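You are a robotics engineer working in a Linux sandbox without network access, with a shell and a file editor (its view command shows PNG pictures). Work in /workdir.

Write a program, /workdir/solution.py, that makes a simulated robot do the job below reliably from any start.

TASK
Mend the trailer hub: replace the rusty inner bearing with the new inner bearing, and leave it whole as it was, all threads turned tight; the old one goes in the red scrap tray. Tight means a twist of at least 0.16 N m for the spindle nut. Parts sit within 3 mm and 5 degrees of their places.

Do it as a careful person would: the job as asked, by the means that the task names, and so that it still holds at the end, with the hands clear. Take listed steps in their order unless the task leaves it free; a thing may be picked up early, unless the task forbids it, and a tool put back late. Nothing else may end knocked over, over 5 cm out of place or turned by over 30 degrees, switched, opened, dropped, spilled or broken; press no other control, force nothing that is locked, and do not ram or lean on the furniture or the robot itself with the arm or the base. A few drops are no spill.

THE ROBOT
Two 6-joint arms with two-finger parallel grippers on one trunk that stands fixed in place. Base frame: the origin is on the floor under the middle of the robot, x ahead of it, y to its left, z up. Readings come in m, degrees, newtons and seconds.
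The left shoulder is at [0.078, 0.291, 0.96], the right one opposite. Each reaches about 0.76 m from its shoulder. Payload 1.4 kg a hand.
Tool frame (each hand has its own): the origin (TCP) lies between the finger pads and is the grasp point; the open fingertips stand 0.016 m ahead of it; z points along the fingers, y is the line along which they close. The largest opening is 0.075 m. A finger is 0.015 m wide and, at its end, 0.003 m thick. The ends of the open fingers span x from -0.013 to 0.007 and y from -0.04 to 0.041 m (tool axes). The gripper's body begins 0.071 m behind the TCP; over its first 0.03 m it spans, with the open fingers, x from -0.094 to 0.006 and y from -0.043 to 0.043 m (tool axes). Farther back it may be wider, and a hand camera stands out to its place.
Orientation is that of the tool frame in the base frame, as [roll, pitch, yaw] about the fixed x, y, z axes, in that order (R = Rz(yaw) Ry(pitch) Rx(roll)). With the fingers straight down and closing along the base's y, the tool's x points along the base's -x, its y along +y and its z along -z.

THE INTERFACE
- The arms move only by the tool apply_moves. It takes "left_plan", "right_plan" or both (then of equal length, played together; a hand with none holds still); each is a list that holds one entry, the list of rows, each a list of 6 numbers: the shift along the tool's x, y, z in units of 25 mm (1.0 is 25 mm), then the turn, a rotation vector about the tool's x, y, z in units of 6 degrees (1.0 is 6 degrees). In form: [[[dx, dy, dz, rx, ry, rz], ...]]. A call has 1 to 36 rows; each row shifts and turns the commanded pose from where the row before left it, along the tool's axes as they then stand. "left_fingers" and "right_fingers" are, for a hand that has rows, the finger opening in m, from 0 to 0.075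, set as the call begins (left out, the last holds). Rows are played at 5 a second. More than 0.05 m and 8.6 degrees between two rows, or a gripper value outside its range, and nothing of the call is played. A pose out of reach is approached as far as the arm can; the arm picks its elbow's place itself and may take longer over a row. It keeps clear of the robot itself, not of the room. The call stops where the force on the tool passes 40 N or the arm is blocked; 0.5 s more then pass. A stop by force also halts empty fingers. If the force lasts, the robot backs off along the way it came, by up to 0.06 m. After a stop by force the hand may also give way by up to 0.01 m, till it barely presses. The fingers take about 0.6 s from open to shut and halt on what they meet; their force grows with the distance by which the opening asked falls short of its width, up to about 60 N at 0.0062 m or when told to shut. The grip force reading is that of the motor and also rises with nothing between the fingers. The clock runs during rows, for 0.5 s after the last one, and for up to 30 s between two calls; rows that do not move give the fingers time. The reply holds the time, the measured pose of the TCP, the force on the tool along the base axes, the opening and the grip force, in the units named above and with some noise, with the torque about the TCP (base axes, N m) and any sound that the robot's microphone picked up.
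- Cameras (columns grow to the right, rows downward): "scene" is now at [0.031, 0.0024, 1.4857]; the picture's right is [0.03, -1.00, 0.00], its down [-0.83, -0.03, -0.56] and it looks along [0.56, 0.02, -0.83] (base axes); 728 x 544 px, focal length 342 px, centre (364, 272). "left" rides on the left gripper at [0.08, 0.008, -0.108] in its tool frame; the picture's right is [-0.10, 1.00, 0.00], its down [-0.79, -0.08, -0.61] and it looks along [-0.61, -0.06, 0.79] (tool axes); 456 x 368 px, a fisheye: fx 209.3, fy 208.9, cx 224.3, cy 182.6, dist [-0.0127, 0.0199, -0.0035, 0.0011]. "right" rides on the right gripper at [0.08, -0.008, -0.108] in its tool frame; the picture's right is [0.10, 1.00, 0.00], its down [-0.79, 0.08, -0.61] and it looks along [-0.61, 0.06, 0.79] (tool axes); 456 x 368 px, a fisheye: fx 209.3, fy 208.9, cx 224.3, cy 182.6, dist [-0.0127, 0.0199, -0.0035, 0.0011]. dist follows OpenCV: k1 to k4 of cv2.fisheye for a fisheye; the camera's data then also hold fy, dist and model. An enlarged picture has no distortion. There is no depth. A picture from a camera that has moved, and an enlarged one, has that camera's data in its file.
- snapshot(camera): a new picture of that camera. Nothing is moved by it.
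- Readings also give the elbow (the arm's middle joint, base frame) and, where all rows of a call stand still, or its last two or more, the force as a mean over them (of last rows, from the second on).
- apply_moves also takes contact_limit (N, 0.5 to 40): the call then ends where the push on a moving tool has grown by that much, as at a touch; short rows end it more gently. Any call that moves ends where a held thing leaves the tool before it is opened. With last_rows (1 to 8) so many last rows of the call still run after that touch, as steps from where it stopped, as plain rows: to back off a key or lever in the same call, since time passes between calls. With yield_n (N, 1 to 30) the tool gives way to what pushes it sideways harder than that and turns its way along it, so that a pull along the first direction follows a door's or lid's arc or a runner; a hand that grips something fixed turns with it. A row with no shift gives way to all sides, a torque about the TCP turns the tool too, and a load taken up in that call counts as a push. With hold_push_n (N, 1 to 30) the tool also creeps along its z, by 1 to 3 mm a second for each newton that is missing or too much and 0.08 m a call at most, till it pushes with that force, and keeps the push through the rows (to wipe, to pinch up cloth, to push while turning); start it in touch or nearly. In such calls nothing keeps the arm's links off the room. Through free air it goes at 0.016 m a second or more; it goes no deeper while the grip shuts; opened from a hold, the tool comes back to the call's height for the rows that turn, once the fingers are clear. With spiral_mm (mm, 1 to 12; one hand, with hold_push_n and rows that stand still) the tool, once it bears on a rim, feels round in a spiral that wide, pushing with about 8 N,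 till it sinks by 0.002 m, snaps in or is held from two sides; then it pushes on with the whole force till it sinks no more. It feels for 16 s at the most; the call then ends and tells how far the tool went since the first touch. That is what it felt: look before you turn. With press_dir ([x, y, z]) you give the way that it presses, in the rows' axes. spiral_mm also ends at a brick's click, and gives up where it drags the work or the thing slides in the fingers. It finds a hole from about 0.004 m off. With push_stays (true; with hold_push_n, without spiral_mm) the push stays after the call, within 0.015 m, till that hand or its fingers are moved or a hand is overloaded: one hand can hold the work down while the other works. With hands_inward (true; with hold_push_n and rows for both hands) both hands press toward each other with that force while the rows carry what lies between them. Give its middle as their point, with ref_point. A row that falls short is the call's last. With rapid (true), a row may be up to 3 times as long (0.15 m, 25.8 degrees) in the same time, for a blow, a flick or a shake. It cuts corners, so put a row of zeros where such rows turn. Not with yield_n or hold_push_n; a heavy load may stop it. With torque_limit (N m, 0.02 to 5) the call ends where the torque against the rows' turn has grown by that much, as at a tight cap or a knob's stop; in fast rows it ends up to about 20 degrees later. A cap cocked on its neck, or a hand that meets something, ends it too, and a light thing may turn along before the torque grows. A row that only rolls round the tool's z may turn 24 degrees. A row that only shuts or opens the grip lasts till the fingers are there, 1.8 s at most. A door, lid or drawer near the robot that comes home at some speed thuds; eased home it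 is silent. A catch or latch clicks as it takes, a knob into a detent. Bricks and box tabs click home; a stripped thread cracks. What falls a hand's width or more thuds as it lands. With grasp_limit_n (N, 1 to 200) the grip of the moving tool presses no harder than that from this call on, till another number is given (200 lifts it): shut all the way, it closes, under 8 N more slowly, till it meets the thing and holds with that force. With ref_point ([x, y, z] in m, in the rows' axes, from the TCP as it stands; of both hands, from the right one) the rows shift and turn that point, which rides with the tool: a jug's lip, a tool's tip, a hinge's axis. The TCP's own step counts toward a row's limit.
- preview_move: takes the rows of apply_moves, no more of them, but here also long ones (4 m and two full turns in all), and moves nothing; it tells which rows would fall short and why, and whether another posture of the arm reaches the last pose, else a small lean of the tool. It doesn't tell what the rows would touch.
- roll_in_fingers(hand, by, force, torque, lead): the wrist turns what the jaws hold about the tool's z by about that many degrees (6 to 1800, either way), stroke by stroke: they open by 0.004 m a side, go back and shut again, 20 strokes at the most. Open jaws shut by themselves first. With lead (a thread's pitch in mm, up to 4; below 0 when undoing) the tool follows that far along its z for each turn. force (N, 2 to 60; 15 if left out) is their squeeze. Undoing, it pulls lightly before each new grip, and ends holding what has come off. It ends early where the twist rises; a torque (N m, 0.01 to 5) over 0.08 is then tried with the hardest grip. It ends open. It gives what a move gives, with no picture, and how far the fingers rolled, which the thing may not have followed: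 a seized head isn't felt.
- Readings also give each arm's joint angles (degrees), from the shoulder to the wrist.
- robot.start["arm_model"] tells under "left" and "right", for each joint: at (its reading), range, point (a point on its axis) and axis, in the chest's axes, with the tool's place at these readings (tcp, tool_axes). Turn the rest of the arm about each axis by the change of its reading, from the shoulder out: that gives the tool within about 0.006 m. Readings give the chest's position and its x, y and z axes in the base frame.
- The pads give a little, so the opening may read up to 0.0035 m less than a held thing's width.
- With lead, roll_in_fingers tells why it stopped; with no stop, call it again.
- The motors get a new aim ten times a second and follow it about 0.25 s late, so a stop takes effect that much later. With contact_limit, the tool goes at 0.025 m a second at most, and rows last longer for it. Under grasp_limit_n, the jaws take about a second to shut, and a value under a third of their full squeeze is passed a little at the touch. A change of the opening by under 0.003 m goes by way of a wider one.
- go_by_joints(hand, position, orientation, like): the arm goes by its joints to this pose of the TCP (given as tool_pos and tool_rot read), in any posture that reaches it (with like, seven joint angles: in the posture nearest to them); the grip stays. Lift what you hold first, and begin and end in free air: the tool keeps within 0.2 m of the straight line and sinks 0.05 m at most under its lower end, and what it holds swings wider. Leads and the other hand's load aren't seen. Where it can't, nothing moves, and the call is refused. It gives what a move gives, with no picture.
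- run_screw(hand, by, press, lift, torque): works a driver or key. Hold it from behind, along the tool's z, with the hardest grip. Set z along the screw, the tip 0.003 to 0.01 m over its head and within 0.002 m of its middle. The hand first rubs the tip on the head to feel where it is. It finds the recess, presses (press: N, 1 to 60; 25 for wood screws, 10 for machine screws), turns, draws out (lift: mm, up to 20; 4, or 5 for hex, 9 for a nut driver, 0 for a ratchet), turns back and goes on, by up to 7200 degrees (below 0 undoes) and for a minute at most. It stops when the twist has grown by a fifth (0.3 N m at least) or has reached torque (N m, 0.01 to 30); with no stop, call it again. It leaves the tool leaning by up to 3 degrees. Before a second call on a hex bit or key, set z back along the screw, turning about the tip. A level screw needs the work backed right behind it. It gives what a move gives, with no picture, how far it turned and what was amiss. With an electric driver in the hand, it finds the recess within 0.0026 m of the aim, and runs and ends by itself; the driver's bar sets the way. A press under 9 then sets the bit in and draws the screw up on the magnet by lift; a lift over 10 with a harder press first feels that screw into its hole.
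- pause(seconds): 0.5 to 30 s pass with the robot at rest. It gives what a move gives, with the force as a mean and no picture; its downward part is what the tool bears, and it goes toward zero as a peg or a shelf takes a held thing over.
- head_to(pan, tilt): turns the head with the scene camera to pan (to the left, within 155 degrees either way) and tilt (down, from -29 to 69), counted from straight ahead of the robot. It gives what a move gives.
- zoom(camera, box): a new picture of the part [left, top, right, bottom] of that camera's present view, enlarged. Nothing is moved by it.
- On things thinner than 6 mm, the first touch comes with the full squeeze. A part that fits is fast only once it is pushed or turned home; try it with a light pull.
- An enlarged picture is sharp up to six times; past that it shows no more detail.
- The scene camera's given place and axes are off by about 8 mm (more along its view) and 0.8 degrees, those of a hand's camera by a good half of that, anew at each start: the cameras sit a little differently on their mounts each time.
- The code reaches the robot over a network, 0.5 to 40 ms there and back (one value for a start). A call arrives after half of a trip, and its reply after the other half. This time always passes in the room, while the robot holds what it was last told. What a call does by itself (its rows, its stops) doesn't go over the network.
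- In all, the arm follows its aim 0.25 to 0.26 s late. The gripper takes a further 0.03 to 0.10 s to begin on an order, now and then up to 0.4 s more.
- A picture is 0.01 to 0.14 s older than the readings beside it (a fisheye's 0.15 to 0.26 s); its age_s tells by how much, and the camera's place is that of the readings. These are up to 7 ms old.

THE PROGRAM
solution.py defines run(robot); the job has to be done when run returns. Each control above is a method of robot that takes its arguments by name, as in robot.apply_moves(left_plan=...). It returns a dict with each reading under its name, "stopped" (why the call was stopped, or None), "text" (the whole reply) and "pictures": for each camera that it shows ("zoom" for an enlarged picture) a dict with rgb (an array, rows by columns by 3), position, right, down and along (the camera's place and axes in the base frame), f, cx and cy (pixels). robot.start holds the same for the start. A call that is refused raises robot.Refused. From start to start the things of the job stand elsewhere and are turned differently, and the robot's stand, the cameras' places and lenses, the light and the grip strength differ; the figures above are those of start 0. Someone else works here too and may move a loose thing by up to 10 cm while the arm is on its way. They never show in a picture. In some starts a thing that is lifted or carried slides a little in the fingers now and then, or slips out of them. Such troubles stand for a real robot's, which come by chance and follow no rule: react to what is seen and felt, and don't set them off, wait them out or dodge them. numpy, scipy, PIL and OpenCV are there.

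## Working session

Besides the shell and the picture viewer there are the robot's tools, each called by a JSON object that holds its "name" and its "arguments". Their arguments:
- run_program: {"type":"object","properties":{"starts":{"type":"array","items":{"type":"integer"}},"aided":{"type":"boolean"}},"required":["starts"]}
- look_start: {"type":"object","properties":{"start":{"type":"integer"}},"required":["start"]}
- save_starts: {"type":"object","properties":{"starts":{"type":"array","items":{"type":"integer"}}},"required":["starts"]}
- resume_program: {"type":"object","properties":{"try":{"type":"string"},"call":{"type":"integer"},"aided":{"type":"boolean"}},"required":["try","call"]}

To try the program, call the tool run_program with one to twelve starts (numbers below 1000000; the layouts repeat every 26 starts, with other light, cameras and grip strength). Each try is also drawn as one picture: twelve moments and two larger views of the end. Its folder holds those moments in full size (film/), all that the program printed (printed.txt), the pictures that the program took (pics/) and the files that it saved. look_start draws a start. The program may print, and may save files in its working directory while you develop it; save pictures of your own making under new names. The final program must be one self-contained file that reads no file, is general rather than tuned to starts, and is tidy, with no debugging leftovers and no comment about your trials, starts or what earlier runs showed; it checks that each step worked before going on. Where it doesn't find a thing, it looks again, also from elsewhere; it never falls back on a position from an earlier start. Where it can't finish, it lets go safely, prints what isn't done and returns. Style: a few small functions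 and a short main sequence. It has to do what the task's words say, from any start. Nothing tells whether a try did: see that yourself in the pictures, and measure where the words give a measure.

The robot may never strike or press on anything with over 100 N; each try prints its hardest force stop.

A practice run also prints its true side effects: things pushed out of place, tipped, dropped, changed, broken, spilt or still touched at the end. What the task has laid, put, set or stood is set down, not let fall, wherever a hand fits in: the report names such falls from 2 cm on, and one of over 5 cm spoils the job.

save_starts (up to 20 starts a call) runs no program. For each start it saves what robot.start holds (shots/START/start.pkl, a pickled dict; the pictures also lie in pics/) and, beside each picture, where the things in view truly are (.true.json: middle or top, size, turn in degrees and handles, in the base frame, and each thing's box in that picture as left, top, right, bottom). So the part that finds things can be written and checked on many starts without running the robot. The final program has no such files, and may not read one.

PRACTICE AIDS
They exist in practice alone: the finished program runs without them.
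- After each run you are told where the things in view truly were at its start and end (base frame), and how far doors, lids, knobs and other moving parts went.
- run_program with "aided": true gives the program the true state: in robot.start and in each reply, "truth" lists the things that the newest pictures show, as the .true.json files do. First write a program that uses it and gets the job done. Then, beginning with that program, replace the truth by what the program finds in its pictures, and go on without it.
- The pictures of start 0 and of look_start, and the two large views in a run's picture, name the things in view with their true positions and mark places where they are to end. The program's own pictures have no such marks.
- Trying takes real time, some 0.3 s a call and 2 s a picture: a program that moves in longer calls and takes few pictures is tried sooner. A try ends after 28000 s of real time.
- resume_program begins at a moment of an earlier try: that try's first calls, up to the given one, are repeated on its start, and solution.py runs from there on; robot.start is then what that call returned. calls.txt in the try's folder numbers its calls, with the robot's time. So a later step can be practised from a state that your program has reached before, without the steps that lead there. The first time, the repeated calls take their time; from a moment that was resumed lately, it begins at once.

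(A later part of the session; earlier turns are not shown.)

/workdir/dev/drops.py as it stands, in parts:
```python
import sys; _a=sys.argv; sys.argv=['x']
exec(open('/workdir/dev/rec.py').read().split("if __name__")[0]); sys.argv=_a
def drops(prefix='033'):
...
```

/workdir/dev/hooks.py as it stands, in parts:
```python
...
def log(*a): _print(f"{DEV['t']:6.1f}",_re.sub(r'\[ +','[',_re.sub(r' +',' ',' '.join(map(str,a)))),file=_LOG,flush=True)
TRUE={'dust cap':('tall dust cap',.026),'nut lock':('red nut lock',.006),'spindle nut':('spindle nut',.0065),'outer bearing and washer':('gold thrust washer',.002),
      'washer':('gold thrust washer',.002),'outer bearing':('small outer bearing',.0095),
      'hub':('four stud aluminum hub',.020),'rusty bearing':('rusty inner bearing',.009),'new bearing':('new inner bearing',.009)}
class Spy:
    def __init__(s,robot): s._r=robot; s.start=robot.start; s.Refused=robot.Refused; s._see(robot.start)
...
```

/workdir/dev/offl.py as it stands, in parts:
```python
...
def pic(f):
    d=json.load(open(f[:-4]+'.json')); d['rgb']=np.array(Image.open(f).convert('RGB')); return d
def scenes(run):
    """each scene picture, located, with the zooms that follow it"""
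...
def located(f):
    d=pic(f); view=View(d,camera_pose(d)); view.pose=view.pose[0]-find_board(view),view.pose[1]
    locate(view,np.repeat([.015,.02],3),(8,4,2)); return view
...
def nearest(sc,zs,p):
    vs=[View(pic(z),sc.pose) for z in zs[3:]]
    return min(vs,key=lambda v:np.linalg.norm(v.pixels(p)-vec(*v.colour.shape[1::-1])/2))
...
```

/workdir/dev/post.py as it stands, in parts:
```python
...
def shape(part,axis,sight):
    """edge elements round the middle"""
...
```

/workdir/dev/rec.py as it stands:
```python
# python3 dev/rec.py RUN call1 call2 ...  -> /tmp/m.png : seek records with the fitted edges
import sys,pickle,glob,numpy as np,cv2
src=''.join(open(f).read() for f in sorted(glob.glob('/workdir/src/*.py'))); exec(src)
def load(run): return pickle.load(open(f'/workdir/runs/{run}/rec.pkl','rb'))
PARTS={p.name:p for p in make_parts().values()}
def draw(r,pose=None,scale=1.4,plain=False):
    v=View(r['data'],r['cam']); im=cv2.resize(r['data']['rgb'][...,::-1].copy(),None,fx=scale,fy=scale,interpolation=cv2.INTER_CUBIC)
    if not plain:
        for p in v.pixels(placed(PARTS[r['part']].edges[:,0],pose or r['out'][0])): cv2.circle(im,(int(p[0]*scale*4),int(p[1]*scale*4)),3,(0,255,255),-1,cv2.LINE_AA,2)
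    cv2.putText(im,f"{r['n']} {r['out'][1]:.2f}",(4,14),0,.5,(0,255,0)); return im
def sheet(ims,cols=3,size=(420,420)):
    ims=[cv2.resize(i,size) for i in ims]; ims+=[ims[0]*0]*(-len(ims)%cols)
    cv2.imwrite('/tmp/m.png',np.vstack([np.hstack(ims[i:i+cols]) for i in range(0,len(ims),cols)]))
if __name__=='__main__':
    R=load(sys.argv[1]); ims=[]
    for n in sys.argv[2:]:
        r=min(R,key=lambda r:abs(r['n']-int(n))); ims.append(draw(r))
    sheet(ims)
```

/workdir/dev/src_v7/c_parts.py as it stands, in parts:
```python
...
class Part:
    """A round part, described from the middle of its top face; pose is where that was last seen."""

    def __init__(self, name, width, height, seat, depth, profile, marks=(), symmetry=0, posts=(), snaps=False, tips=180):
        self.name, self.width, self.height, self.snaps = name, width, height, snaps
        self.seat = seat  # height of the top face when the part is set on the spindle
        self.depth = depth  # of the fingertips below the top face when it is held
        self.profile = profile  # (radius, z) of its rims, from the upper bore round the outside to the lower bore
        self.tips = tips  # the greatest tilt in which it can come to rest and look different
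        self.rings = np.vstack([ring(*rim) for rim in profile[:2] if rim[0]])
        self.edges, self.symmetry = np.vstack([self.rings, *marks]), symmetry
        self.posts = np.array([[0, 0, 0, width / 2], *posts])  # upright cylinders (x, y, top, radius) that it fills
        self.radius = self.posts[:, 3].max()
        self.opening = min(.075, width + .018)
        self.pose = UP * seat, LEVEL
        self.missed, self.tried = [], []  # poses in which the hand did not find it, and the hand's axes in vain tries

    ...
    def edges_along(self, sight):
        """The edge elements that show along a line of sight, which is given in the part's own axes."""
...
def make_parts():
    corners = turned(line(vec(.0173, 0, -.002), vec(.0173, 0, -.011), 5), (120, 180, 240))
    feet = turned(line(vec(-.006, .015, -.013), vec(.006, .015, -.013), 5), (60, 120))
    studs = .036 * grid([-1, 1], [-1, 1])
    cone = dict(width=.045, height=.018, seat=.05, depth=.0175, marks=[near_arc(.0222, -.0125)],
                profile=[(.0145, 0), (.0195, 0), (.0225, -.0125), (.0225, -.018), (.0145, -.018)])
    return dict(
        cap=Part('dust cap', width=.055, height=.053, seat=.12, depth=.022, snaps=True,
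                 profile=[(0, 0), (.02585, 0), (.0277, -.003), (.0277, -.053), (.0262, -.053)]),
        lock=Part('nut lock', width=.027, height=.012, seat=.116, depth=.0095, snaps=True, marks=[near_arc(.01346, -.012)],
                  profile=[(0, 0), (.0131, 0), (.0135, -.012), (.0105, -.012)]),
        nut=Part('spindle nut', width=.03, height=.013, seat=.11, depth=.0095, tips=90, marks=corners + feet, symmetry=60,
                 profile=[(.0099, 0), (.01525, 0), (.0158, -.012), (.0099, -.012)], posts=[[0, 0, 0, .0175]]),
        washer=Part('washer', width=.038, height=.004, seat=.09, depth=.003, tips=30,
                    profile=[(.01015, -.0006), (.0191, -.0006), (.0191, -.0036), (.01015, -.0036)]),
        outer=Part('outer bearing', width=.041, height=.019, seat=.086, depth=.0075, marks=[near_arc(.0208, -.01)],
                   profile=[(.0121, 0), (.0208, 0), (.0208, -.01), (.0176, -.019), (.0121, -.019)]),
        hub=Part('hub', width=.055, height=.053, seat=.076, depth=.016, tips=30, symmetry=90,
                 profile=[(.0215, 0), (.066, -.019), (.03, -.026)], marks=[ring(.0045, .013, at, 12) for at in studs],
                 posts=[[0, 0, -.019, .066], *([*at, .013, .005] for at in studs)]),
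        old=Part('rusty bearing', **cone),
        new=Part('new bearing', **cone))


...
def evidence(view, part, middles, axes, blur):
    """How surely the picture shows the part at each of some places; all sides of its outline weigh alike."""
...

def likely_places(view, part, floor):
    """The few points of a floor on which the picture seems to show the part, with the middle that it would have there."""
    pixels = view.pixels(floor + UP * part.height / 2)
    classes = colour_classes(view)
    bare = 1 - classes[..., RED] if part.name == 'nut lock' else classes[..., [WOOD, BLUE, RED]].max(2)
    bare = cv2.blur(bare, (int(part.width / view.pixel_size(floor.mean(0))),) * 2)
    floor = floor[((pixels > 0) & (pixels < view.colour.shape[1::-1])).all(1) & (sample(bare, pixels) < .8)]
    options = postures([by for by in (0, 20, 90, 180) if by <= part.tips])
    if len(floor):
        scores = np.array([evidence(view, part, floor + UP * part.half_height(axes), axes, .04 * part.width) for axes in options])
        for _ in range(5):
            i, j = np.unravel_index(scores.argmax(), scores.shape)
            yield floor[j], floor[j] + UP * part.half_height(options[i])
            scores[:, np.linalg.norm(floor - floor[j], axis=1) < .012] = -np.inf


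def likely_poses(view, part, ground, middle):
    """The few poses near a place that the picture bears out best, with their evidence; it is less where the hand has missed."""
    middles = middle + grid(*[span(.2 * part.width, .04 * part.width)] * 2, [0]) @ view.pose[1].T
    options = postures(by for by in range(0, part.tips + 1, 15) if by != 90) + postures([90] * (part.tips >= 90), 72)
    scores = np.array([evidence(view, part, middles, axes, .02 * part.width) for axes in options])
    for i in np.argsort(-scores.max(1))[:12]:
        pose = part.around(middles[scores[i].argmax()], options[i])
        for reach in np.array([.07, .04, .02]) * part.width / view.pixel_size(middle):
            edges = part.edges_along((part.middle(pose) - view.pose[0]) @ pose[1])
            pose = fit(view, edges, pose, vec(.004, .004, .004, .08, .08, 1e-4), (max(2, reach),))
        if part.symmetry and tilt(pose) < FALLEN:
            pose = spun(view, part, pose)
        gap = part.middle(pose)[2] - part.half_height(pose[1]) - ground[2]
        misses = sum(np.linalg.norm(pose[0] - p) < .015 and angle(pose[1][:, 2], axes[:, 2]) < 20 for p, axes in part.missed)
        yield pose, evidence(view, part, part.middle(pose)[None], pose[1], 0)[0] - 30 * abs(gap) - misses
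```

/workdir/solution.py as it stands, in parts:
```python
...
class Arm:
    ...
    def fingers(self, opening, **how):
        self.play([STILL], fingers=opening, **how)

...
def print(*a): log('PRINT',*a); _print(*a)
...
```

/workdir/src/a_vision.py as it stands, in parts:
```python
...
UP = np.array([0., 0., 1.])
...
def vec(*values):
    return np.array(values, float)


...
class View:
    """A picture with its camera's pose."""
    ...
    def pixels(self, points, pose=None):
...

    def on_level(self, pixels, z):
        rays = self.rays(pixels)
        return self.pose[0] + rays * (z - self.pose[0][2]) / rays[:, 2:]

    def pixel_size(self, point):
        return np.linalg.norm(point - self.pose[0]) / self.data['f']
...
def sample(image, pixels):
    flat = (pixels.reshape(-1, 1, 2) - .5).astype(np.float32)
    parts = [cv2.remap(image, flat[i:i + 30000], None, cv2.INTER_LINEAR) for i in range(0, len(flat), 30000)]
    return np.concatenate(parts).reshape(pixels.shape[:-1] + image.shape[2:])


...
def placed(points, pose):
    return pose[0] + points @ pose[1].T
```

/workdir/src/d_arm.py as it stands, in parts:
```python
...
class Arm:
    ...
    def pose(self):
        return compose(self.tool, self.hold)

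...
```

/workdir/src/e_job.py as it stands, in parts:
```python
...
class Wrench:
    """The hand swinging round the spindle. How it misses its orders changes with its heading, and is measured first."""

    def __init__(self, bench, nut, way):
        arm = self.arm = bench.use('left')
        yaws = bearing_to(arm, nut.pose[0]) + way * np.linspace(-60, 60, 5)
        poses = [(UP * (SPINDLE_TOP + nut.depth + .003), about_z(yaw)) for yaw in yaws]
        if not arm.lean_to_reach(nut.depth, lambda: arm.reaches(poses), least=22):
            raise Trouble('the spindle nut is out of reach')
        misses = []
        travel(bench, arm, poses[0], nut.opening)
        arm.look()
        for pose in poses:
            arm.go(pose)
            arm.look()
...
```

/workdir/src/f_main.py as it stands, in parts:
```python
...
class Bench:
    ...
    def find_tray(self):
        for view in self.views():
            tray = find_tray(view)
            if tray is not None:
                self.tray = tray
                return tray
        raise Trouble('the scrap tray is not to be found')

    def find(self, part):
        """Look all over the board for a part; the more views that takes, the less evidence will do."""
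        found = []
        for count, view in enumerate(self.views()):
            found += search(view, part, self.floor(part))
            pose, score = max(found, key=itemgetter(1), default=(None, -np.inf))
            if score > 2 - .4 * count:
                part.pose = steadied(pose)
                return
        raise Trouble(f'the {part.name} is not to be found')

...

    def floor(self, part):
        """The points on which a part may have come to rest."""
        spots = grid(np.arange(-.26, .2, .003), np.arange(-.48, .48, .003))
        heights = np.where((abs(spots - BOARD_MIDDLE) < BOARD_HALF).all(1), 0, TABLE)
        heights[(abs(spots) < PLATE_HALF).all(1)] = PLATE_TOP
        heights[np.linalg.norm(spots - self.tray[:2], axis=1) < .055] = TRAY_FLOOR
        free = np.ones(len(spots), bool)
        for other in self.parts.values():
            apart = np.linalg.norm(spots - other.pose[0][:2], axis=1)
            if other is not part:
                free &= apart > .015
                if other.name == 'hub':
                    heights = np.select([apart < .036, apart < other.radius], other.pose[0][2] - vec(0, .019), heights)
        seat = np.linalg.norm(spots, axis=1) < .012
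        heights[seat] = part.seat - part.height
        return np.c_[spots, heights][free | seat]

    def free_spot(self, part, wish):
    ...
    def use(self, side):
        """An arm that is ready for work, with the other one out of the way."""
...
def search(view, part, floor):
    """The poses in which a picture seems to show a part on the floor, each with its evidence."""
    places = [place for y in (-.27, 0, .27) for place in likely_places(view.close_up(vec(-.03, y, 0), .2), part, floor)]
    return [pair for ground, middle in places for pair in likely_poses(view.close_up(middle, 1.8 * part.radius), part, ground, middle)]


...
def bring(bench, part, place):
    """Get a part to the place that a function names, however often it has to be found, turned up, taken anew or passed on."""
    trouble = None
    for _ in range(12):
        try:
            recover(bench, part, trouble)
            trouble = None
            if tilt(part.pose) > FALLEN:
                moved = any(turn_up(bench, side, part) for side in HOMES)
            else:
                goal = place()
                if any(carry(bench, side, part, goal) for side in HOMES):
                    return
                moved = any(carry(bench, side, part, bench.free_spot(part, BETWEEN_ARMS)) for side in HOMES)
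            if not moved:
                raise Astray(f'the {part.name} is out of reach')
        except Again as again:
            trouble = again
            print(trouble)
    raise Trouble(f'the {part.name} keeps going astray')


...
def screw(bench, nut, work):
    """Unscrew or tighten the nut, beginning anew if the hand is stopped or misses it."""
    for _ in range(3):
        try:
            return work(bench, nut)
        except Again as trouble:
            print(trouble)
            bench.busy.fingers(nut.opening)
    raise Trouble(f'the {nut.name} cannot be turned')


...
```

View /workdir/runs/048_start193/film.png

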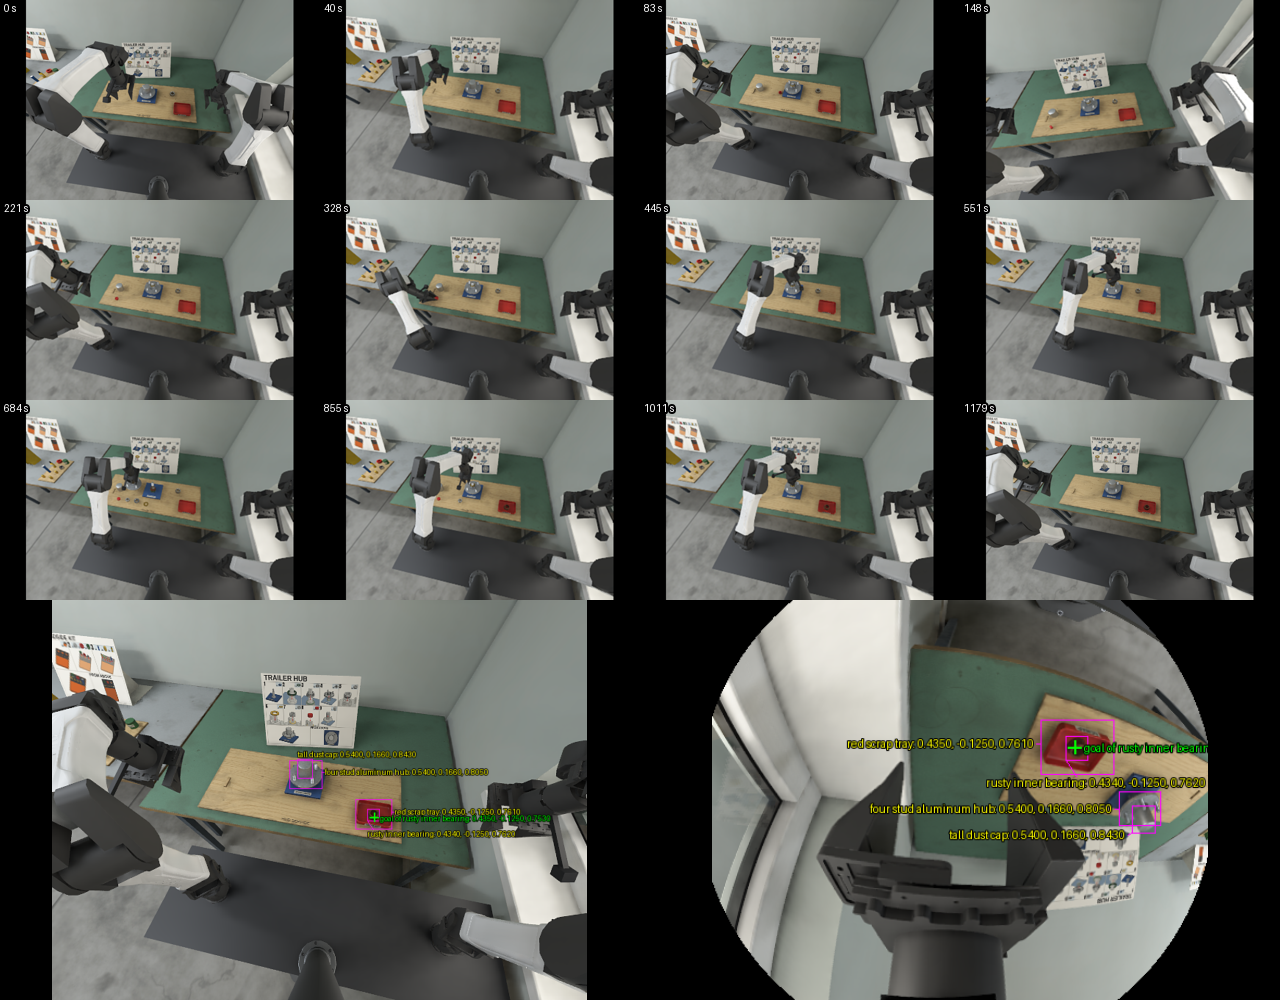

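```bash
cd /workdir; python3 - <<'EOF'
p='src/f_main.py'; s=open(p).read()
def rep(a,b):
    global s
    assert s.count(a)==1,a
    s=s.replace(a,b)
rep("for _ in range(12):\n        try:\n            recover","for _ in range(16):\n        try:\n            recover")
rep("bench.busy.fingers(nut.opening)","bench.arms[Wrench.side].fingers(nut.opening)")
open(p,'w').write(s)
p='src/e_job.py'; s=open(p).read()
rep('''and is measured first."""

    def __init__(self, bench, nut, way):
        arm = self.arm = bench.use('left')
''','''and is measured first."""
    side = 'left'

    def __init__(self, bench, nut, way):
        arm = self.arm = bench.use(self.side)
''')
open(p,'w').write(s)
EOF
rm -rf dev/src_v8; cp -r src dev/src_v8; dev/mk.sh final; python3 -m pyflakes solution.py; grep -nE "open\(|pickle|truth|DEV|TODO|start [0-9]|trial" solution.py; awk 'length>135' solution.py | wc -l
# unused names
python3 - <<'EOF'
import re,ast
s=open('/workdir/solution.py').read(); t=ast.parse(s)
names=[n.name for n in ast.walk(t) if isinstance(n,(ast.FunctionDef,ast.ClassDef))]+[x.id for n in t.body if isinstance(n,ast.Assign) for tt in n.targets for x in ast.walk(tt) if isinstance(x,ast.Name)]
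print([n for n in names if len(re.findall(r'\b'+n+r'\b',s))<2])
EOF
```

```text
1356 solution.py
1
['on_level']
python3.13: No module named pyflakes
```

{"name": "run_program", "arguments": {"starts": [1002,1003,1004,1005,1006]}}

```text
start 1002: the program ran to its end; ended at 728 s after 832 calls; force stops 0; side effects: none; picture: runs/049_start1002/film.png
truly, at the start (base frame, m): new inner bearing middle [0.542, 0.035, 0.758], turned -29.0 degrees; four stud aluminum hub middle [0.54, 0.165, 0.805], turned -90.0 degrees; tall dust cap middle [0.54, 0.165, 0.843], turned -90.0 degrees; scrap top [0.435, -0.125, 0.753], turned -90.0 degrees; red scrap tray middle [0.435, -0.125, 0.761], turned -90.0 degrees; hub job board middle [0.505, 0.165, 0.748], turned -90.0 degrees; spindle stand middle [0.54, 0.165, 0.805], turned -90.0 degrees
truly, at the end (base frame, m): four stud aluminum hub middle [0.54, 0.165, 0.805], turned -90.0 degrees; tall dust cap middle [0.54, 0.165, 0.843], turned -90.0 degrees; rusty inner bearing middle [0.435, -0.126, 0.762], turned -124.0 degrees; scrap top [0.435, -0.125, 0.753], turned -90.0 degrees; red scrap tray middle [0.435, -0.125, 0.761], turned -90.0 degrees

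start 1003: the program ran to its end; ended at 919 s after 1023 calls; force stops 0; side effects: none; picture: runs/049_start1003/film.png
truly, at the start (base frame, m): new inner bearing middle [0.521, 0.01, 0.758], turned -153.0 degrees; four stud aluminum hub middle [0.44, 0.165, 0.805], turned -90.0 degrees; tall dust cap middle [0.44, 0.165, 0.843], turned -90.0 degrees; scrap top [0.335, -0.125, 0.753], turned -90.0 degrees; red scrap tray middle [0.335, -0.125, 0.761], turned -90.0 degrees; spindle stand middle [0.44, 0.165, 0.805], turned -90.0 degrees; hub job board middle [0.405, 0.165, 0.748], turned -90.0 degrees
truly, at the end (base frame, m): new inner bearing middle [0.334, -0.128, 0.762], turned -179.0 degrees; four stud aluminum hub middle [0.439, 0.165, 0.805], turned -88.0 degrees; tall dust cap middle [0.439, 0.165, 0.843], turned -88.0 degrees; scrap top [0.335, -0.125, 0.753], turned -90.0 degrees; red scrap tray middle [0.335, -0.125, 0.761], turned -90.0 degrees; hub job board middle [0.405, 0.165, 0.748], turned -90.0 degrees; spindle stand middle [0.44, 0.165, 0.805], turned -90.0 degrees
the rusty bearing slipped from the fingers
the new bearing is not where it should be
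the new bearing slipped from the fingers
the new bearing is not where it should be
the fingers have no room round the new bearing
the fingers have no room round the new bearing
the spindle nut slipped from the fingers

start 1004: the program ran to its end; ended at 730 s after 817 calls; force stops 0; side effects: none; picture: runs/049_start1004/film.png
truly, at the start (base frame, m): new inner bearing middle [0.498, -0.132, 0.758], turned -96.0 degrees; four stud aluminum hub middle [0.44, 0.065, 0.805], turned -90.0 degrees; tall dust cap middle [0.44, 0.065, 0.843], turned -90.0 degrees; scrap top [0.382, -0.21, 0.753], turned 12.0 degrees; red scrap tray middle [0.382, -0.21, 0.761], turned 12.0 degrees; hub job board middle [0.405, 0.065, 0.748], turned -90.0 degrees; spindle stand middle [0.44, 0.065, 0.805], turned -90.0 degrees
truly, at the end (base frame, m): four stud aluminum hub middle [0.44, 0.066, 0.805], turned -90.0 degrees; tall dust cap middle [0.44, 0.066, 0.843], turned -75.0 degrees; rusty inner bearing middle [0.384, -0.21, 0.762], turned -116.0 degrees; scrap top [0.382, -0.21, 0.753], turned 12.0 degrees; red scrap tray middle [0.382, -0.21, 0.761], turned 12.0 degrees
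the dust cap is not where it should be

start 1005: the program ran to its end; ended at 710 s after 789 calls; force stops 0; side effects: none; picture: runs/049_start1005/film.png
truly, at the start (base frame, m): new inner bearing middle [0.518, -0.083, 0.758], turned 131.0 degrees; four stud aluminum hub middle [0.49, 0.115, 0.805], turned -90.0 degrees; tall dust cap middle [0.49, 0.115, 0.843], turned -90.0 degrees; scrap top [0.387, -0.105, 0.753], turned 73.0 degrees; red scrap tray middle [0.387, -0.105, 0.761], turned 73.0 degrees; hub job board middle [0.455, 0.115, 0.748], turned -90.0 degrees; spindle stand middle [0.49, 0.115, 0.805], turned -90.0 degrees
truly, at the end (base frame, m): four stud aluminum hub middle [0.49, 0.116, 0.805], turned -90.0 degrees; tall dust cap middle [0.49, 0.116, 0.843], turned -90.0 degrees; rusty inner bearing middle [0.388, -0.106, 0.762], turned -118.0 degrees; scrap top [0.384, -0.108, 0.753], turned 73.0 degrees; red scrap tray middle [0.384, -0.108, 0.761], turned 73.0 degrees

start 1006: the program ran to its end; ended at 736 s after 854 calls; force stops 0; side effects: none; picture: runs/049_start1006/film.png
truly, at the start (base frame, m): new inner bearing middle [0.442, -0.085, 0.758], turned 17.0 degrees; four stud aluminum hub middle [0.44, 0.065, 0.805], turned -90.0 degrees; tall dust cap middle [0.44, 0.065, 0.843], turned -90.0 degrees; scrap top [0.402, -0.212, 0.753], turned -89.0 degrees; spindle stand middle [0.44, 0.065, 0.805], turned -90.0 degrees; hub job board middle [0.405, 0.065, 0.748], turned -90.0 degrees; red scrap tray middle [0.402, -0.212, 0.761], turned -89.0 degrees
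truly, at the end (base frame, m): four stud aluminum hub middle [0.44, 0.064, 0.805], turned -89.0 degrees; tall dust cap middle [0.44, 0.064, 0.843], turned -89.0 degrees; rusty inner bearing middle [0.409, -0.211, 0.762], turned -112.0 degrees; scrap top [0.402, -0.212, 0.753], turned -88.0 degrees; red scrap tray middle [0.402, -0.212, 0.761], turned -88.0 degrees
```

```bash
cd /workdir; ls runs/049_start1003 runs/049_start1003/film; ls runs/049_start1003/pics | wc -l; ls runs/049_start1003/pics | grep scene; head -3 runs/049_start1003/calls.txt; grep -n "head_to\|left the tool" runs/049_start1003/calls.txt | cut -c1-140
```

```text
runs/049_start1003:
calls.txt
film
film.png
pics
printed.txt
solution.py

runs/049_start1003/film:
00_0s.png
01_27s.png
02_71s.png
03_108s.png
04_183s.png
05_254s.png
06_371s.png
07_472s.png
08_568s.png
09_664s.png
10_792s.png
11_919s.png
910
000_scene.json
000_scene.png
005_scene.json
005_scene.png
007_scene.json
007_scene.png
363_scene.json
363_scene.png
388_scene.json
388_scene.png
409_scene.json
409_scene.png
458_scene.json
458_scene.png
470_scene.json
470_scene.png
534_scene.json
534_scene.png
835_scene.json
835_scene.png
1 2.2 s apply_moves
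2 3.9 s apply_moves
3 5.0 s head_to
3:3 5.0 s head_to
5:5 6.2 s head_to
326:326 329.4 s head_to
350:350 351.5 s head_to
370:370 377.2 s head_to
418:418 411.5 s head_to
430:430 425.1 s head_to
492:492 485.4 s head_to
787:787 675.1 s head_to
```

View /workdir/runs/049_start1003/film.png

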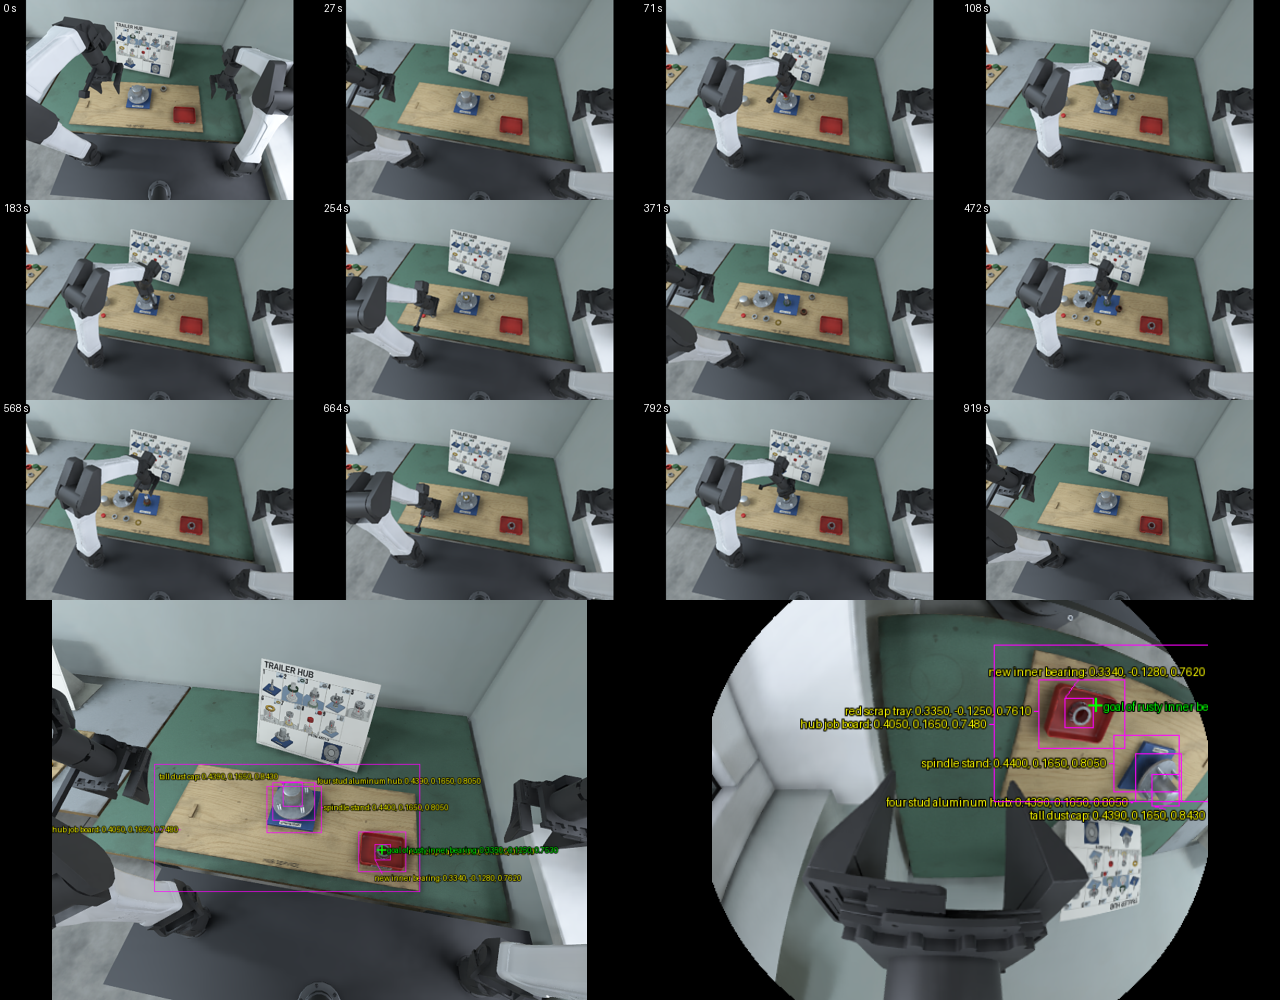

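```bash
cd /workdir; ls runs/049_start1003/pics | grep png | awk -F_ '$1>=386 && $1<=400' | tr '\n' ' '; python3 - <<'EOF'
import cv2,glob,numpy as np
d='/workdir/runs/049_start1003/pics/'
fs=sorted(glob.glob(d+'*.png'))
fs=[f for f in fs if 388<=int(f.split('/')[-1][:3])<=399]
ims=[cv2.resize(cv2.imread(f),(300,300),interpolation=cv2.INTER_AREA) for f in fs][:12]
while len(ims)%4: ims.append(ims[0]*0)
cv2.imwrite('/tmp/m.png',np.vstack([np.hstack(ims[i:i+4]) for i in range(0,len(ims),4)]))
EOF
```

```text
388_scene.png 389_zoom.png 390_zoom.png 391_zoom.png 392_zoom.png 393_zoom.png 394_zoom.png 395_zoom.png 396_zoom.png 397_zoom.png 398_zoom.png 399_zoom.png 400_zoom.png 
```

View /tmp/m.png

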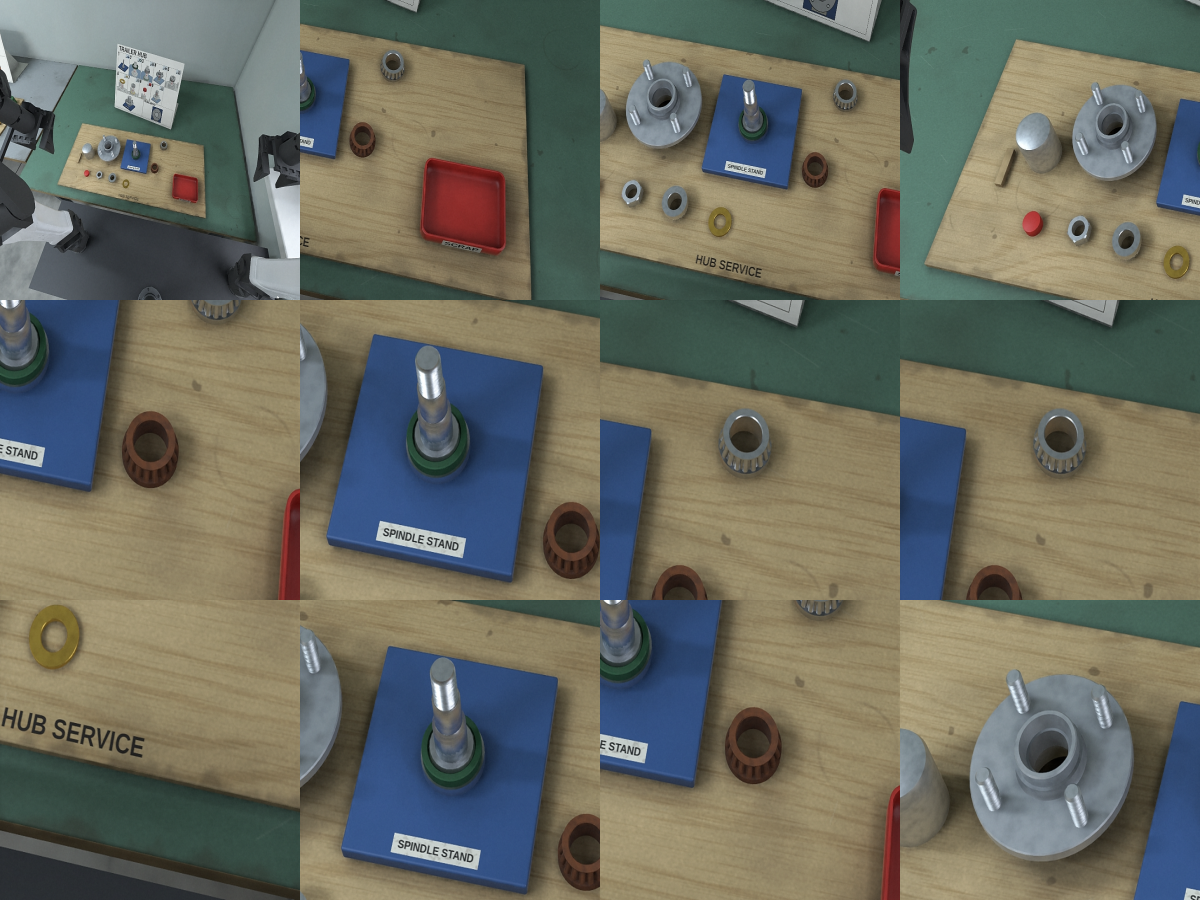

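```bash
cd /workdir; cat > /tmp/c1.py <<'EOF'
import sys; sys.argv=['x']
exec(open('/workdir/dev/rec.py').read().split("if __name__")[0])
import os,collections
np.set_printoptions(precision=2,suppress=True,linewidth=200)
def tint(view,part,pose):
    middle = part.middle(pose)
    rim = placed(part.edges_along((middle - view.pose[0]) @ pose[1])[:, 0], pose)
    return np.median(sample(view.colour, view.pixels(middle + .88 * (rim - middle))),0)
D=collections.defaultdict(list); n=0
for run in sorted(os.listdir('/workdir/runs')):
    if run[:3]>='031' and os.path.exists(f'/workdir/runs/{run}/rec.pkl'):
        try: R=load(run)
        except Exception as e: continue
        n+=1
        for r in R:
            if r['out'][1]>.21 and r['part'] in PARTS and r['true'] is not None and np.linalg.norm(r['out'][0][0]-r['true'][0])<.03:
                D[r['part']].append([*tint(View(r['data'],r['cam']),PARTS[r['part']],r['out'][0]),run,r['n']])
print(n,'runs')
pickle.dump(dict(D),open('/tmp/tints.pkl','wb'))
for k,v in D.items():
    a=np.array([x[:3] for x in v]); print(f'{k:14s}',len(a),'red',np.percentile(a[:,0],[0,1,50,99,100]),'blue',np.percentile(a[:,1],[0,1,50,99,100]))
EOF
time python3 /tmp/c1.py
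```

```text
82 runs
new bearing    513 red [-0.11 -0.09 -0.    0.12  0.16] blue [-0.28 -0.25 -0.03  0.07  0.1 ]
dust cap       1068 red [-0.14 -0.12 -0.04  0.02  0.02] blue [-0.05 -0.03  0.01  0.09  0.1 ]
nut lock       1316 red [-0.    0.73  1.13  1.25  1.26] blue [-0.31 -0.18 -0.06  0.03  0.07]
spindle nut    1169 red [-0.16 -0.14 -0.04  0.09  0.11] blue [-0.17 -0.15  0.01  0.13  0.14]
washer         992 red [-0.02  0.02  0.14  0.22  0.22] blue [-0.87 -0.86 -0.73 -0.34 -0.32]
outer bearing  905 red [-0.14 -0.13 -0.03  0.1   0.12] blue [-0.22 -0.16  0.    0.11  0.11]
hub            855 red [-0.14 -0.13 -0.06  0.01  0.01] blue [-0.01 -0.    0.05  0.11  0.11]
rusty bearing  413 red [0.25 0.26 0.37 0.46 0.47] blue [-0.32 -0.29 -0.21 -0.13 -0.12]
real	0m17.162s
user	0m13.342s
sys	0m2.744s
```

```bash
cd /workdir; ls -la $(find . -name "set_*.pkl") | awk '{print $5,$9}' | head -50; ls /tmp/*.py | head -60; sed -n 1,60p dev/collect_tail.py
```

```text
1814112 ./runs/037_start19/set_cap.pkl
2438452 ./runs/037_start19/set_hub.pkl
2438442 ./runs/037_start19/set_lock.pkl
2438441 ./runs/037_start19/set_nut.pkl
2438449 ./runs/037_start19/set_outer.pkl
2438448 ./runs/037_start19/set_washer.pkl
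1189781 ./runs/039_start20/set_cap.pkl
2438442 ./runs/039_start20/set_lock.pkl
2438443 ./runs/039_start21/set_cap.pkl
2438442 ./runs/039_start21/set_lock.pkl
2438441 ./runs/039_start21/set_nut.pkl
2438449 ./runs/039_start21/set_outer.pkl
2438448 ./runs/039_start21/set_washer.pkl
2438443 ./runs/039_start22/set_cap.pkl
2438452 ./runs/039_start22/set_hub.pkl
2438442 ./runs/039_start22/set_lock.pkl
2438441 ./runs/039_start22/set_nut.pkl
2438449 ./runs/039_start22/set_old.pkl
2438449 ./runs/039_start22/set_outer.pkl
2438448 ./runs/039_start22/set_washer.pkl
2438443 ./runs/039_start23/set_cap.pkl
2438442 ./runs/039_start23/set_lock.pkl
2438441 ./runs/039_start23/set_nut.pkl
2438449 ./runs/039_start23/set_outer.pkl
2438448 ./runs/039_start23/set_washer.pkl
2438443 ./runs/039_start24/set_cap.pkl
2438442 ./runs/039_start24/set_lock.pkl
2438441 ./runs/039_start24/set_nut.pkl
2438449 ./runs/039_start24/set_outer.pkl
2438448 ./runs/039_start24/set_washer.pkl
2438443 ./runs/039_start25/set_cap.pkl
2438442 ./runs/039_start25/set_lock.pkl
2438441 ./runs/039_start25/set_nut.pkl
2438449 ./runs/039_start25/set_outer.pkl
2438448 ./runs/039_start25/set_washer.pkl
2438443 ./runs/039_start28/set_cap.pkl
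2438442 ./runs/039_start28/set_lock.pkl
2438441 ./runs/039_start28/set_nut.pkl
2438449 ./runs/039_start28/set_outer.pkl
2438448 ./runs/039_start28/set_washer.pkl
2438443 ./runs/039_start29/set_cap.pkl
2438442 ./runs/039_start29/set_lock.pkl
2438441 ./runs/039_start29/set_nut.pkl
2438449 ./runs/039_start29/set_outer.pkl
2438448 ./runs/039_start29/set_washer.pkl
/tmp/a.py
/tmp/c1.py
/tmp/exp_tail.py
/tmp/k.py
/tmp/l.py
/tmp/n1.py
/tmp/n2.py
/tmp/n3.py
/tmp/rad.py
/tmp/rad2.py
/tmp/reach.py
/tmp/resume_tail.py
/tmp/s.py
/tmp/t.py
/tmp/t1.py
/tmp/t2.py
/tmp/t3.py
/tmp/t4.py
/tmp/t5.py
/tmp/t6.py
/tmp/t7.py
/tmp/t8.py
/tmp/t9.py
/tmp/u1.py
/tmp/u2.py
/tmp/u3.py
/tmp/u4.py
/tmp/u5.py
/tmp/v.py

import random
def inject(bench, arm, goal, dist):
    poses = route(arm, arm.pose, goal, bench.obstacles(arm.part), arm.width, arm.part)
    way=[poses[0]]; start=poses[0][0][:2]
    for a,b in zip(poses,poses[1:]):
        da,db=(np.linalg.norm(p[0][:2]-start) for p in (a,b))
        if db>dist: way.append(between(a,b,(dist-da)/(db-da))); break
        way.append(b)
    arm.go(*way,step=.045)
    part=arm.part; w=arm.width; arm.part=None; arm.fingers(min(.075,w+.012))
def mend(bench):
    parts = bench.parts
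    bench.begin()
    rnd=random.Random(repr(bench.origin))
    for name in [*PARKING,'old']:
        part=parts[name]
        if name == 'nut': unscrew(bench, part)
        arm=bench.use('left')
        goal=choose_grasp(bench,arm,part,(bench.free_spot(part,PARKING.get(name,vec(-.1,-.2))),LEVEL))
        take(bench,arm,part); lift(arm)
        inject(bench,arm,goal,rnd.uniform(.022 if name=='cap' else .01,.08))
        arm.fingers(.075); bench.robot.pause(seconds=2); arm.look(); part.pose=(truep(part.name)[0]+UP*.02,LEVEL)
        view=next(bench.views()); T=DEV['truth'][TRUE[part.name][0]]; c=vec(*T['centre'])-DEV['c']
        log('DROP',name,c*1000,T['tilt']); part.pose=(vec(*c[:2],T['foot_top_z'][1]-.749),LEVEL)
        if abs(c[2])>.2 or abs(c[1])>.45 or abs(c[0])>.25: continue
        scene=view.close_up(vec(-.03,min((-.27,0,.27),key=lambda y:abs(y-c[1])),0),.2); hands=[]
        arm=bench.use('left')
        for turn in (0,rnd.choice((-50,50))):
            pose=facing(parts['cap'],part.pose,bearing_to(arm,c)+turn)
            if arm.lean_to_reach(0,lambda:[[raised(pose,.05)]]):
                with suppress(Again):
                    travel(bench,arm,raised(pose,.02),.075); arm.look(); z=arm.view.close_up(c,1.15*part.radius+.025); hands.append((z.data,z.pose))
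        state('set_'+name,(scene.data,scene.pose),hands,DEV['truth'][TRUE[part.name][0]],DEV['c'],{k:p.pose for k,p in parts.items()},bench.tray)
        if np.linalg.norm(c[:2])<.03 or (np.linalg.norm(c[:2])<.075 and c[2]>.05 and name not in('lock','nut','washer')): return
    bench.clear()
```

```bash
cd /workdir; cat > /tmp/c2.py <<'EOF'
exec(open('/workdir/dev/offl.py').read())
import collections
from multiprocessing import Pool
np.set_printoptions(precision=2,suppress=True,linewidth=200)
def tint(view,part,pose):
    middle = part.middle(pose)
    rim = placed(part.edges_along((middle - view.pose[0]) @ pose[1])[:, 0], pose)
    return np.median(sample(view.colour, view.pixels(middle + .88 * (rim - middle))),0)
def one(f):
    cv2.setNumThreads(1)
    name=f.split('set_')[1][:-4]; part=make_parts()[name]
    scene,hands,T,c0,poses,tray=pickle.load(open(f,'rb')); c=vec(*T['centre'])-c0
    if name=='hub': c=c-UP*.006
    out=[]
    for k,(d,p) in enumerate([scene]+hands):
        v=View(d,p); g=vec(*c[:2],T['foot_top_z'][0]-.749)
        pose,e=max(likely_poses(v,part,g,c),key=lambda x:x[1])
        if np.linalg.norm(part.middle(pose)-c)<.008: out.append((name,'scene' if k==0 else 'hand',tint(v,part,pose)[0],e,T['tilt']))
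    return out
with Pool(4) as P: res=sum(P.map(one,sorted(glob.glob('/workdir/runs/*/set_*.pkl'))),[])
D=collections.defaultdict(list)
for n,k,t,e,tl in res: D[n,k].append((t,e))
for k in sorted(D): print(k,np.sort([t for t,e in D[k]]),'ev',np.percentile([e for t,e in D[k]],[0,50,100]))
EOF
nproc; time python3 /tmp/c2.py
```

```text
2
('cap', 'hand') [-0.09 -0.08 -0.06 -0.06 -0.06 -0.06 -0.05 -0.05 -0.04 -0.04 -0.03 -0.02 -0.02 -0.01  0.03] ev [0.52 4.66 5.49]
('cap', 'scene') [-0.07 -0.05 -0.04  0.01] ev [1.82 3.38 4.77]
('hub', 'hand') [-0.06 -0.06 -0.   -0.  ] ev [0.21 0.37 4.47]
('hub', 'scene') [-0.04 -0.03] ev [-1.25 -0.34  0.57]
('lock', 'hand') [0.62 0.99 1.06 1.1  1.1  1.11 1.13 1.13 1.14 1.14 1.14 1.16 1.18 1.18 1.2  1.2  1.29] ev [0.97 3.22 4.06]
('lock', 'scene') [1.01 1.01 1.02 1.05 1.06 1.08 1.1  1.12 1.16] ev [1.87 2.93 4.5 ]
('nut', 'hand') [-0.05 -0.05 -0.04 -0.03 -0.03 -0.03 -0.03 -0.01  0.01  0.01  0.02  0.03  0.05  0.06  0.1 ] ev [-1.    2.67  3.28]
('nut', 'scene') [-0.06 -0.04 -0.02 -0.   -0.    0.01  0.03  0.1 ] ev [-1.09  2.42  3.17]
('old', 'hand') [0.44 0.45] ev [3.88 3.9  3.92]
('old', 'scene') [0.42] ev [4.02 4.02 4.02]
('outer', 'hand') [-0.11 -0.1  -0.05 -0.05 -0.05 -0.05 -0.04 -0.04 -0.03 -0.02 -0.01  0.    0.06  0.11] ev [-0.56  2.47  4.75]
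('outer', 'scene') [-0.08 -0.07 -0.05 -0.02 -0.01  0.04  0.06] ev [0.88 1.99 3.68]
('washer', 'hand') [0.09 0.12 0.13 0.14 0.14 0.15 0.15 0.15 0.15 0.15 0.16 0.17 0.17 0.18 0.18 0.21] ev [2.94 4.28 4.72]
('washer', 'scene') [0.12 0.12 0.14 0.15 0.15 0.15 0.17 0.23] ev [3.54 4.05 4.45]
real	0m30.968s
user	0m59.565s
sys	0m0.698s
```

```bash
cd /workdir; python3 - <<'EOF'
def edit(p,*pairs):
    s=open(p).read()
    for a,b in pairs:
        assert s.count(a)==1,a
        s=s.replace(a,b)
    open(p,'w').write(s)
edit('src/c_parts.py',
("marks=(), symmetry=0, posts=(), snaps=False, tips=180):\n","marks=(), symmetry=0, posts=(), snaps=False, tips=180,\n                 redness=(-.2, .15)):\n"),
("        self.rings = np.vstack","        self.redness = redness  # the range of log(red / green) that its colour shows\n        self.rings = np.vstack"),
("profile=[(0, 0), (.0131, 0), (.0135, -.012), (.0105, -.012)]),","profile=[(0, 0), (.0131, 0), (.0135, -.012), (.0105, -.012)], redness=(.6, 1.6)),"),
("seat=.09, depth=.003, tips=30,","seat=.09, depth=.003, tips=30, redness=(0, .28),"),
("old=Part('rusty bearing', **cone),","old=Part('rusty bearing', redness=(.28, .6), **cone),"),
('''def likely_places(''','''def off_colour(view, part, pose):
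    """By how much the picture, just inside the part's outline, is too red or not red enough for it."""
    middle = part.middle(pose)
    rims = placed(part.edges_along((middle - view.pose[0]) @ pose[1])[:, 0], pose)
    redness = np.median(sample(view.colour, view.pixels(middle + .88 * (rims - middle)))[:, 0])
    return abs(redness - np.clip(redness, *part.redness))


def likely_places('''),
("        yield pose, evidence(view, part, part.middle(pose)[None], pose[1], 0)[0] - 30 * abs(gap) - misses",
 "        doubt = 30 * abs(gap) + 15 * off_colour(view, part, pose) + misses\n        yield pose, evidence(view, part, part.middle(pose)[None], pose[1], 0)[0] - doubt"))
edit('src/f_main.py',
("            found += search(view, part, self.floor(part))\n",
 "            found += [(pose, score) for pose, score in search(view, part, self.floor(part)) if self.vacant(part, pose[0][:2])]\n"),
('''    def floor(self, part):''','''    def vacant(self, part, spots):
        """Whether no other part has taken a spot (x, y), or each of several; the spindle has room for all."""
        apart = [np.linalg.norm(spots - other.pose[0][:2], axis=-1) for other in self.parts.values() if other is not part]
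        return (np.min(apart, 0) > .015) | (np.linalg.norm(spots, axis=-1) < .012)

    def floor(self, part):'''),
('''        free = np.ones(len(spots), bool)
        for other in self.parts.values():
            apart = np.linalg.norm(spots - other.pose[0][:2], axis=1)
            if other is not part:
                free &= apart > .015
                if other.name == 'hub':
                    heights = np.select([apart < .036, apart < other.radius], other.pose[0][2] - vec(0, .019), heights)
        seat = np.linalg.norm(spots, axis=1) < .012
        heights[seat] = part.seat - part.height
        return np.c_[spots, heights][free | seat]
''','''        hub = self.parts['hub']
        if part is not hub:
            apart = np.linalg.norm(spots - hub.pose[0][:2], axis=1)
            heights = np.select([apart < .036, apart < hub.radius], hub.pose[0][2] - vec(0, .019), heights)
        heights[np.linalg.norm(spots, axis=1) < .012] = part.seat - part.height
        return np.c_[spots, heights][self.vacant(part, spots)]
'''))
edit('src/a_vision.py',('''    def on_level(self, pixels, z):
        rays = self.rays(pixels)
        return self.pose[0] + rays * (z - self.pose[0][2]) / rays[:, 2:]

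''',''))
EOF
grep -rn on_level dev/hooks.py dev/*_tail.py dev/offl.py dev/rec.py
cat > /tmp/c3.py <<'EOF'
exec(open('/workdir/dev/offl.py').read())
P=make_parts()
f,zs=[s for s in scenes('049_start1003') if '388_' in s[0]][0]
sc=located(f)
for where,c in dict(rusty=None,new=vec(.081,-.155,.009)).items():
    if c is None:
        v=View(pic(zs[3]),sc.pose); r=v.rays(vec(*v.colour.shape[1::-1])[None]/2)[0]; c=v.pose[0]+r*(.009-v.pose[0][2])/r[2]
    v=nearest(sc,zs,c)
    for n in ('old','new','outer'):
        pose,e=max(likely_poses(v,P[n],vec(*c[:2],0),c),key=itemgetter(1)); print('at',where,'as',n,pose[0]*1000,round(e,2))
for run in ('049_start1005','049_start1006'):
    for f in sorted(glob.glob(f'/workdir/runs/{run}/pics/*scene.png'))[1:]:
        print(run,f[-13:],find_tray(located(f))*1000)
EOF
python3 /tmp/c3.py
```

```text
at rusty as old [ -41.6 -116.9   17.2] 3.16
at rusty as new [ -41.6 -116.9   17.2] 0.14
at rusty as outer [ -51.5 -118.2   -1.8] -2.52
at new as old [  79.1 -155.3   20.7] -0.64
at new as new [  79.1 -155.3   20.7] 3.78
at new as outer [  84.9 -152.2   -0.3] 0.09
049_start1005 005_scene.png [-103.2 -220.8    4. ]
049_start1005 007_scene.png [-103.2 -220.8    4. ]
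049_start1005 382_scene.png [-103.2 -220.8    4. ]
049_start1005 421_scene.png [-106.9 -224.6    4. ]
049_start1006 005_scene.png [ -37.  -279.3    4. ]
049_start1006 007_scene.png [ -37.  -280.3    4. ]
049_start1006 392_scene.png [ -36.5 -280.2    4. ]
049_start1006 457_scene.png [ -36.8 -280.2    4. ]
```

```bash
cd /workdir; python3 - <<'EOF'
import cv2,glob,numpy as np
d='/workdir/runs/049_start1005/pics/'
fs=[f for f in sorted(glob.glob(d+'*left.png')) if 382<=int(f.split('/')[-1][:3])<=421]
print([f[-12:] for f in fs])
ims=[cv2.resize(cv2.imread(f),(400,323),interpolation=cv2.INTER_AREA) for f in fs[-9:]]
while len(ims)%3: ims.append(ims[0]*0)
cv2.imwrite('/tmp/m.png',np.vstack([np.hstack(ims[i:i+3]) for i in range(0,len(ims),3)]))
EOF
```

```text
['387_left.png', '390_left.png', '394_left.png', '399_left.png', '402_left.png', '412_left.png', '416_left.png']
```

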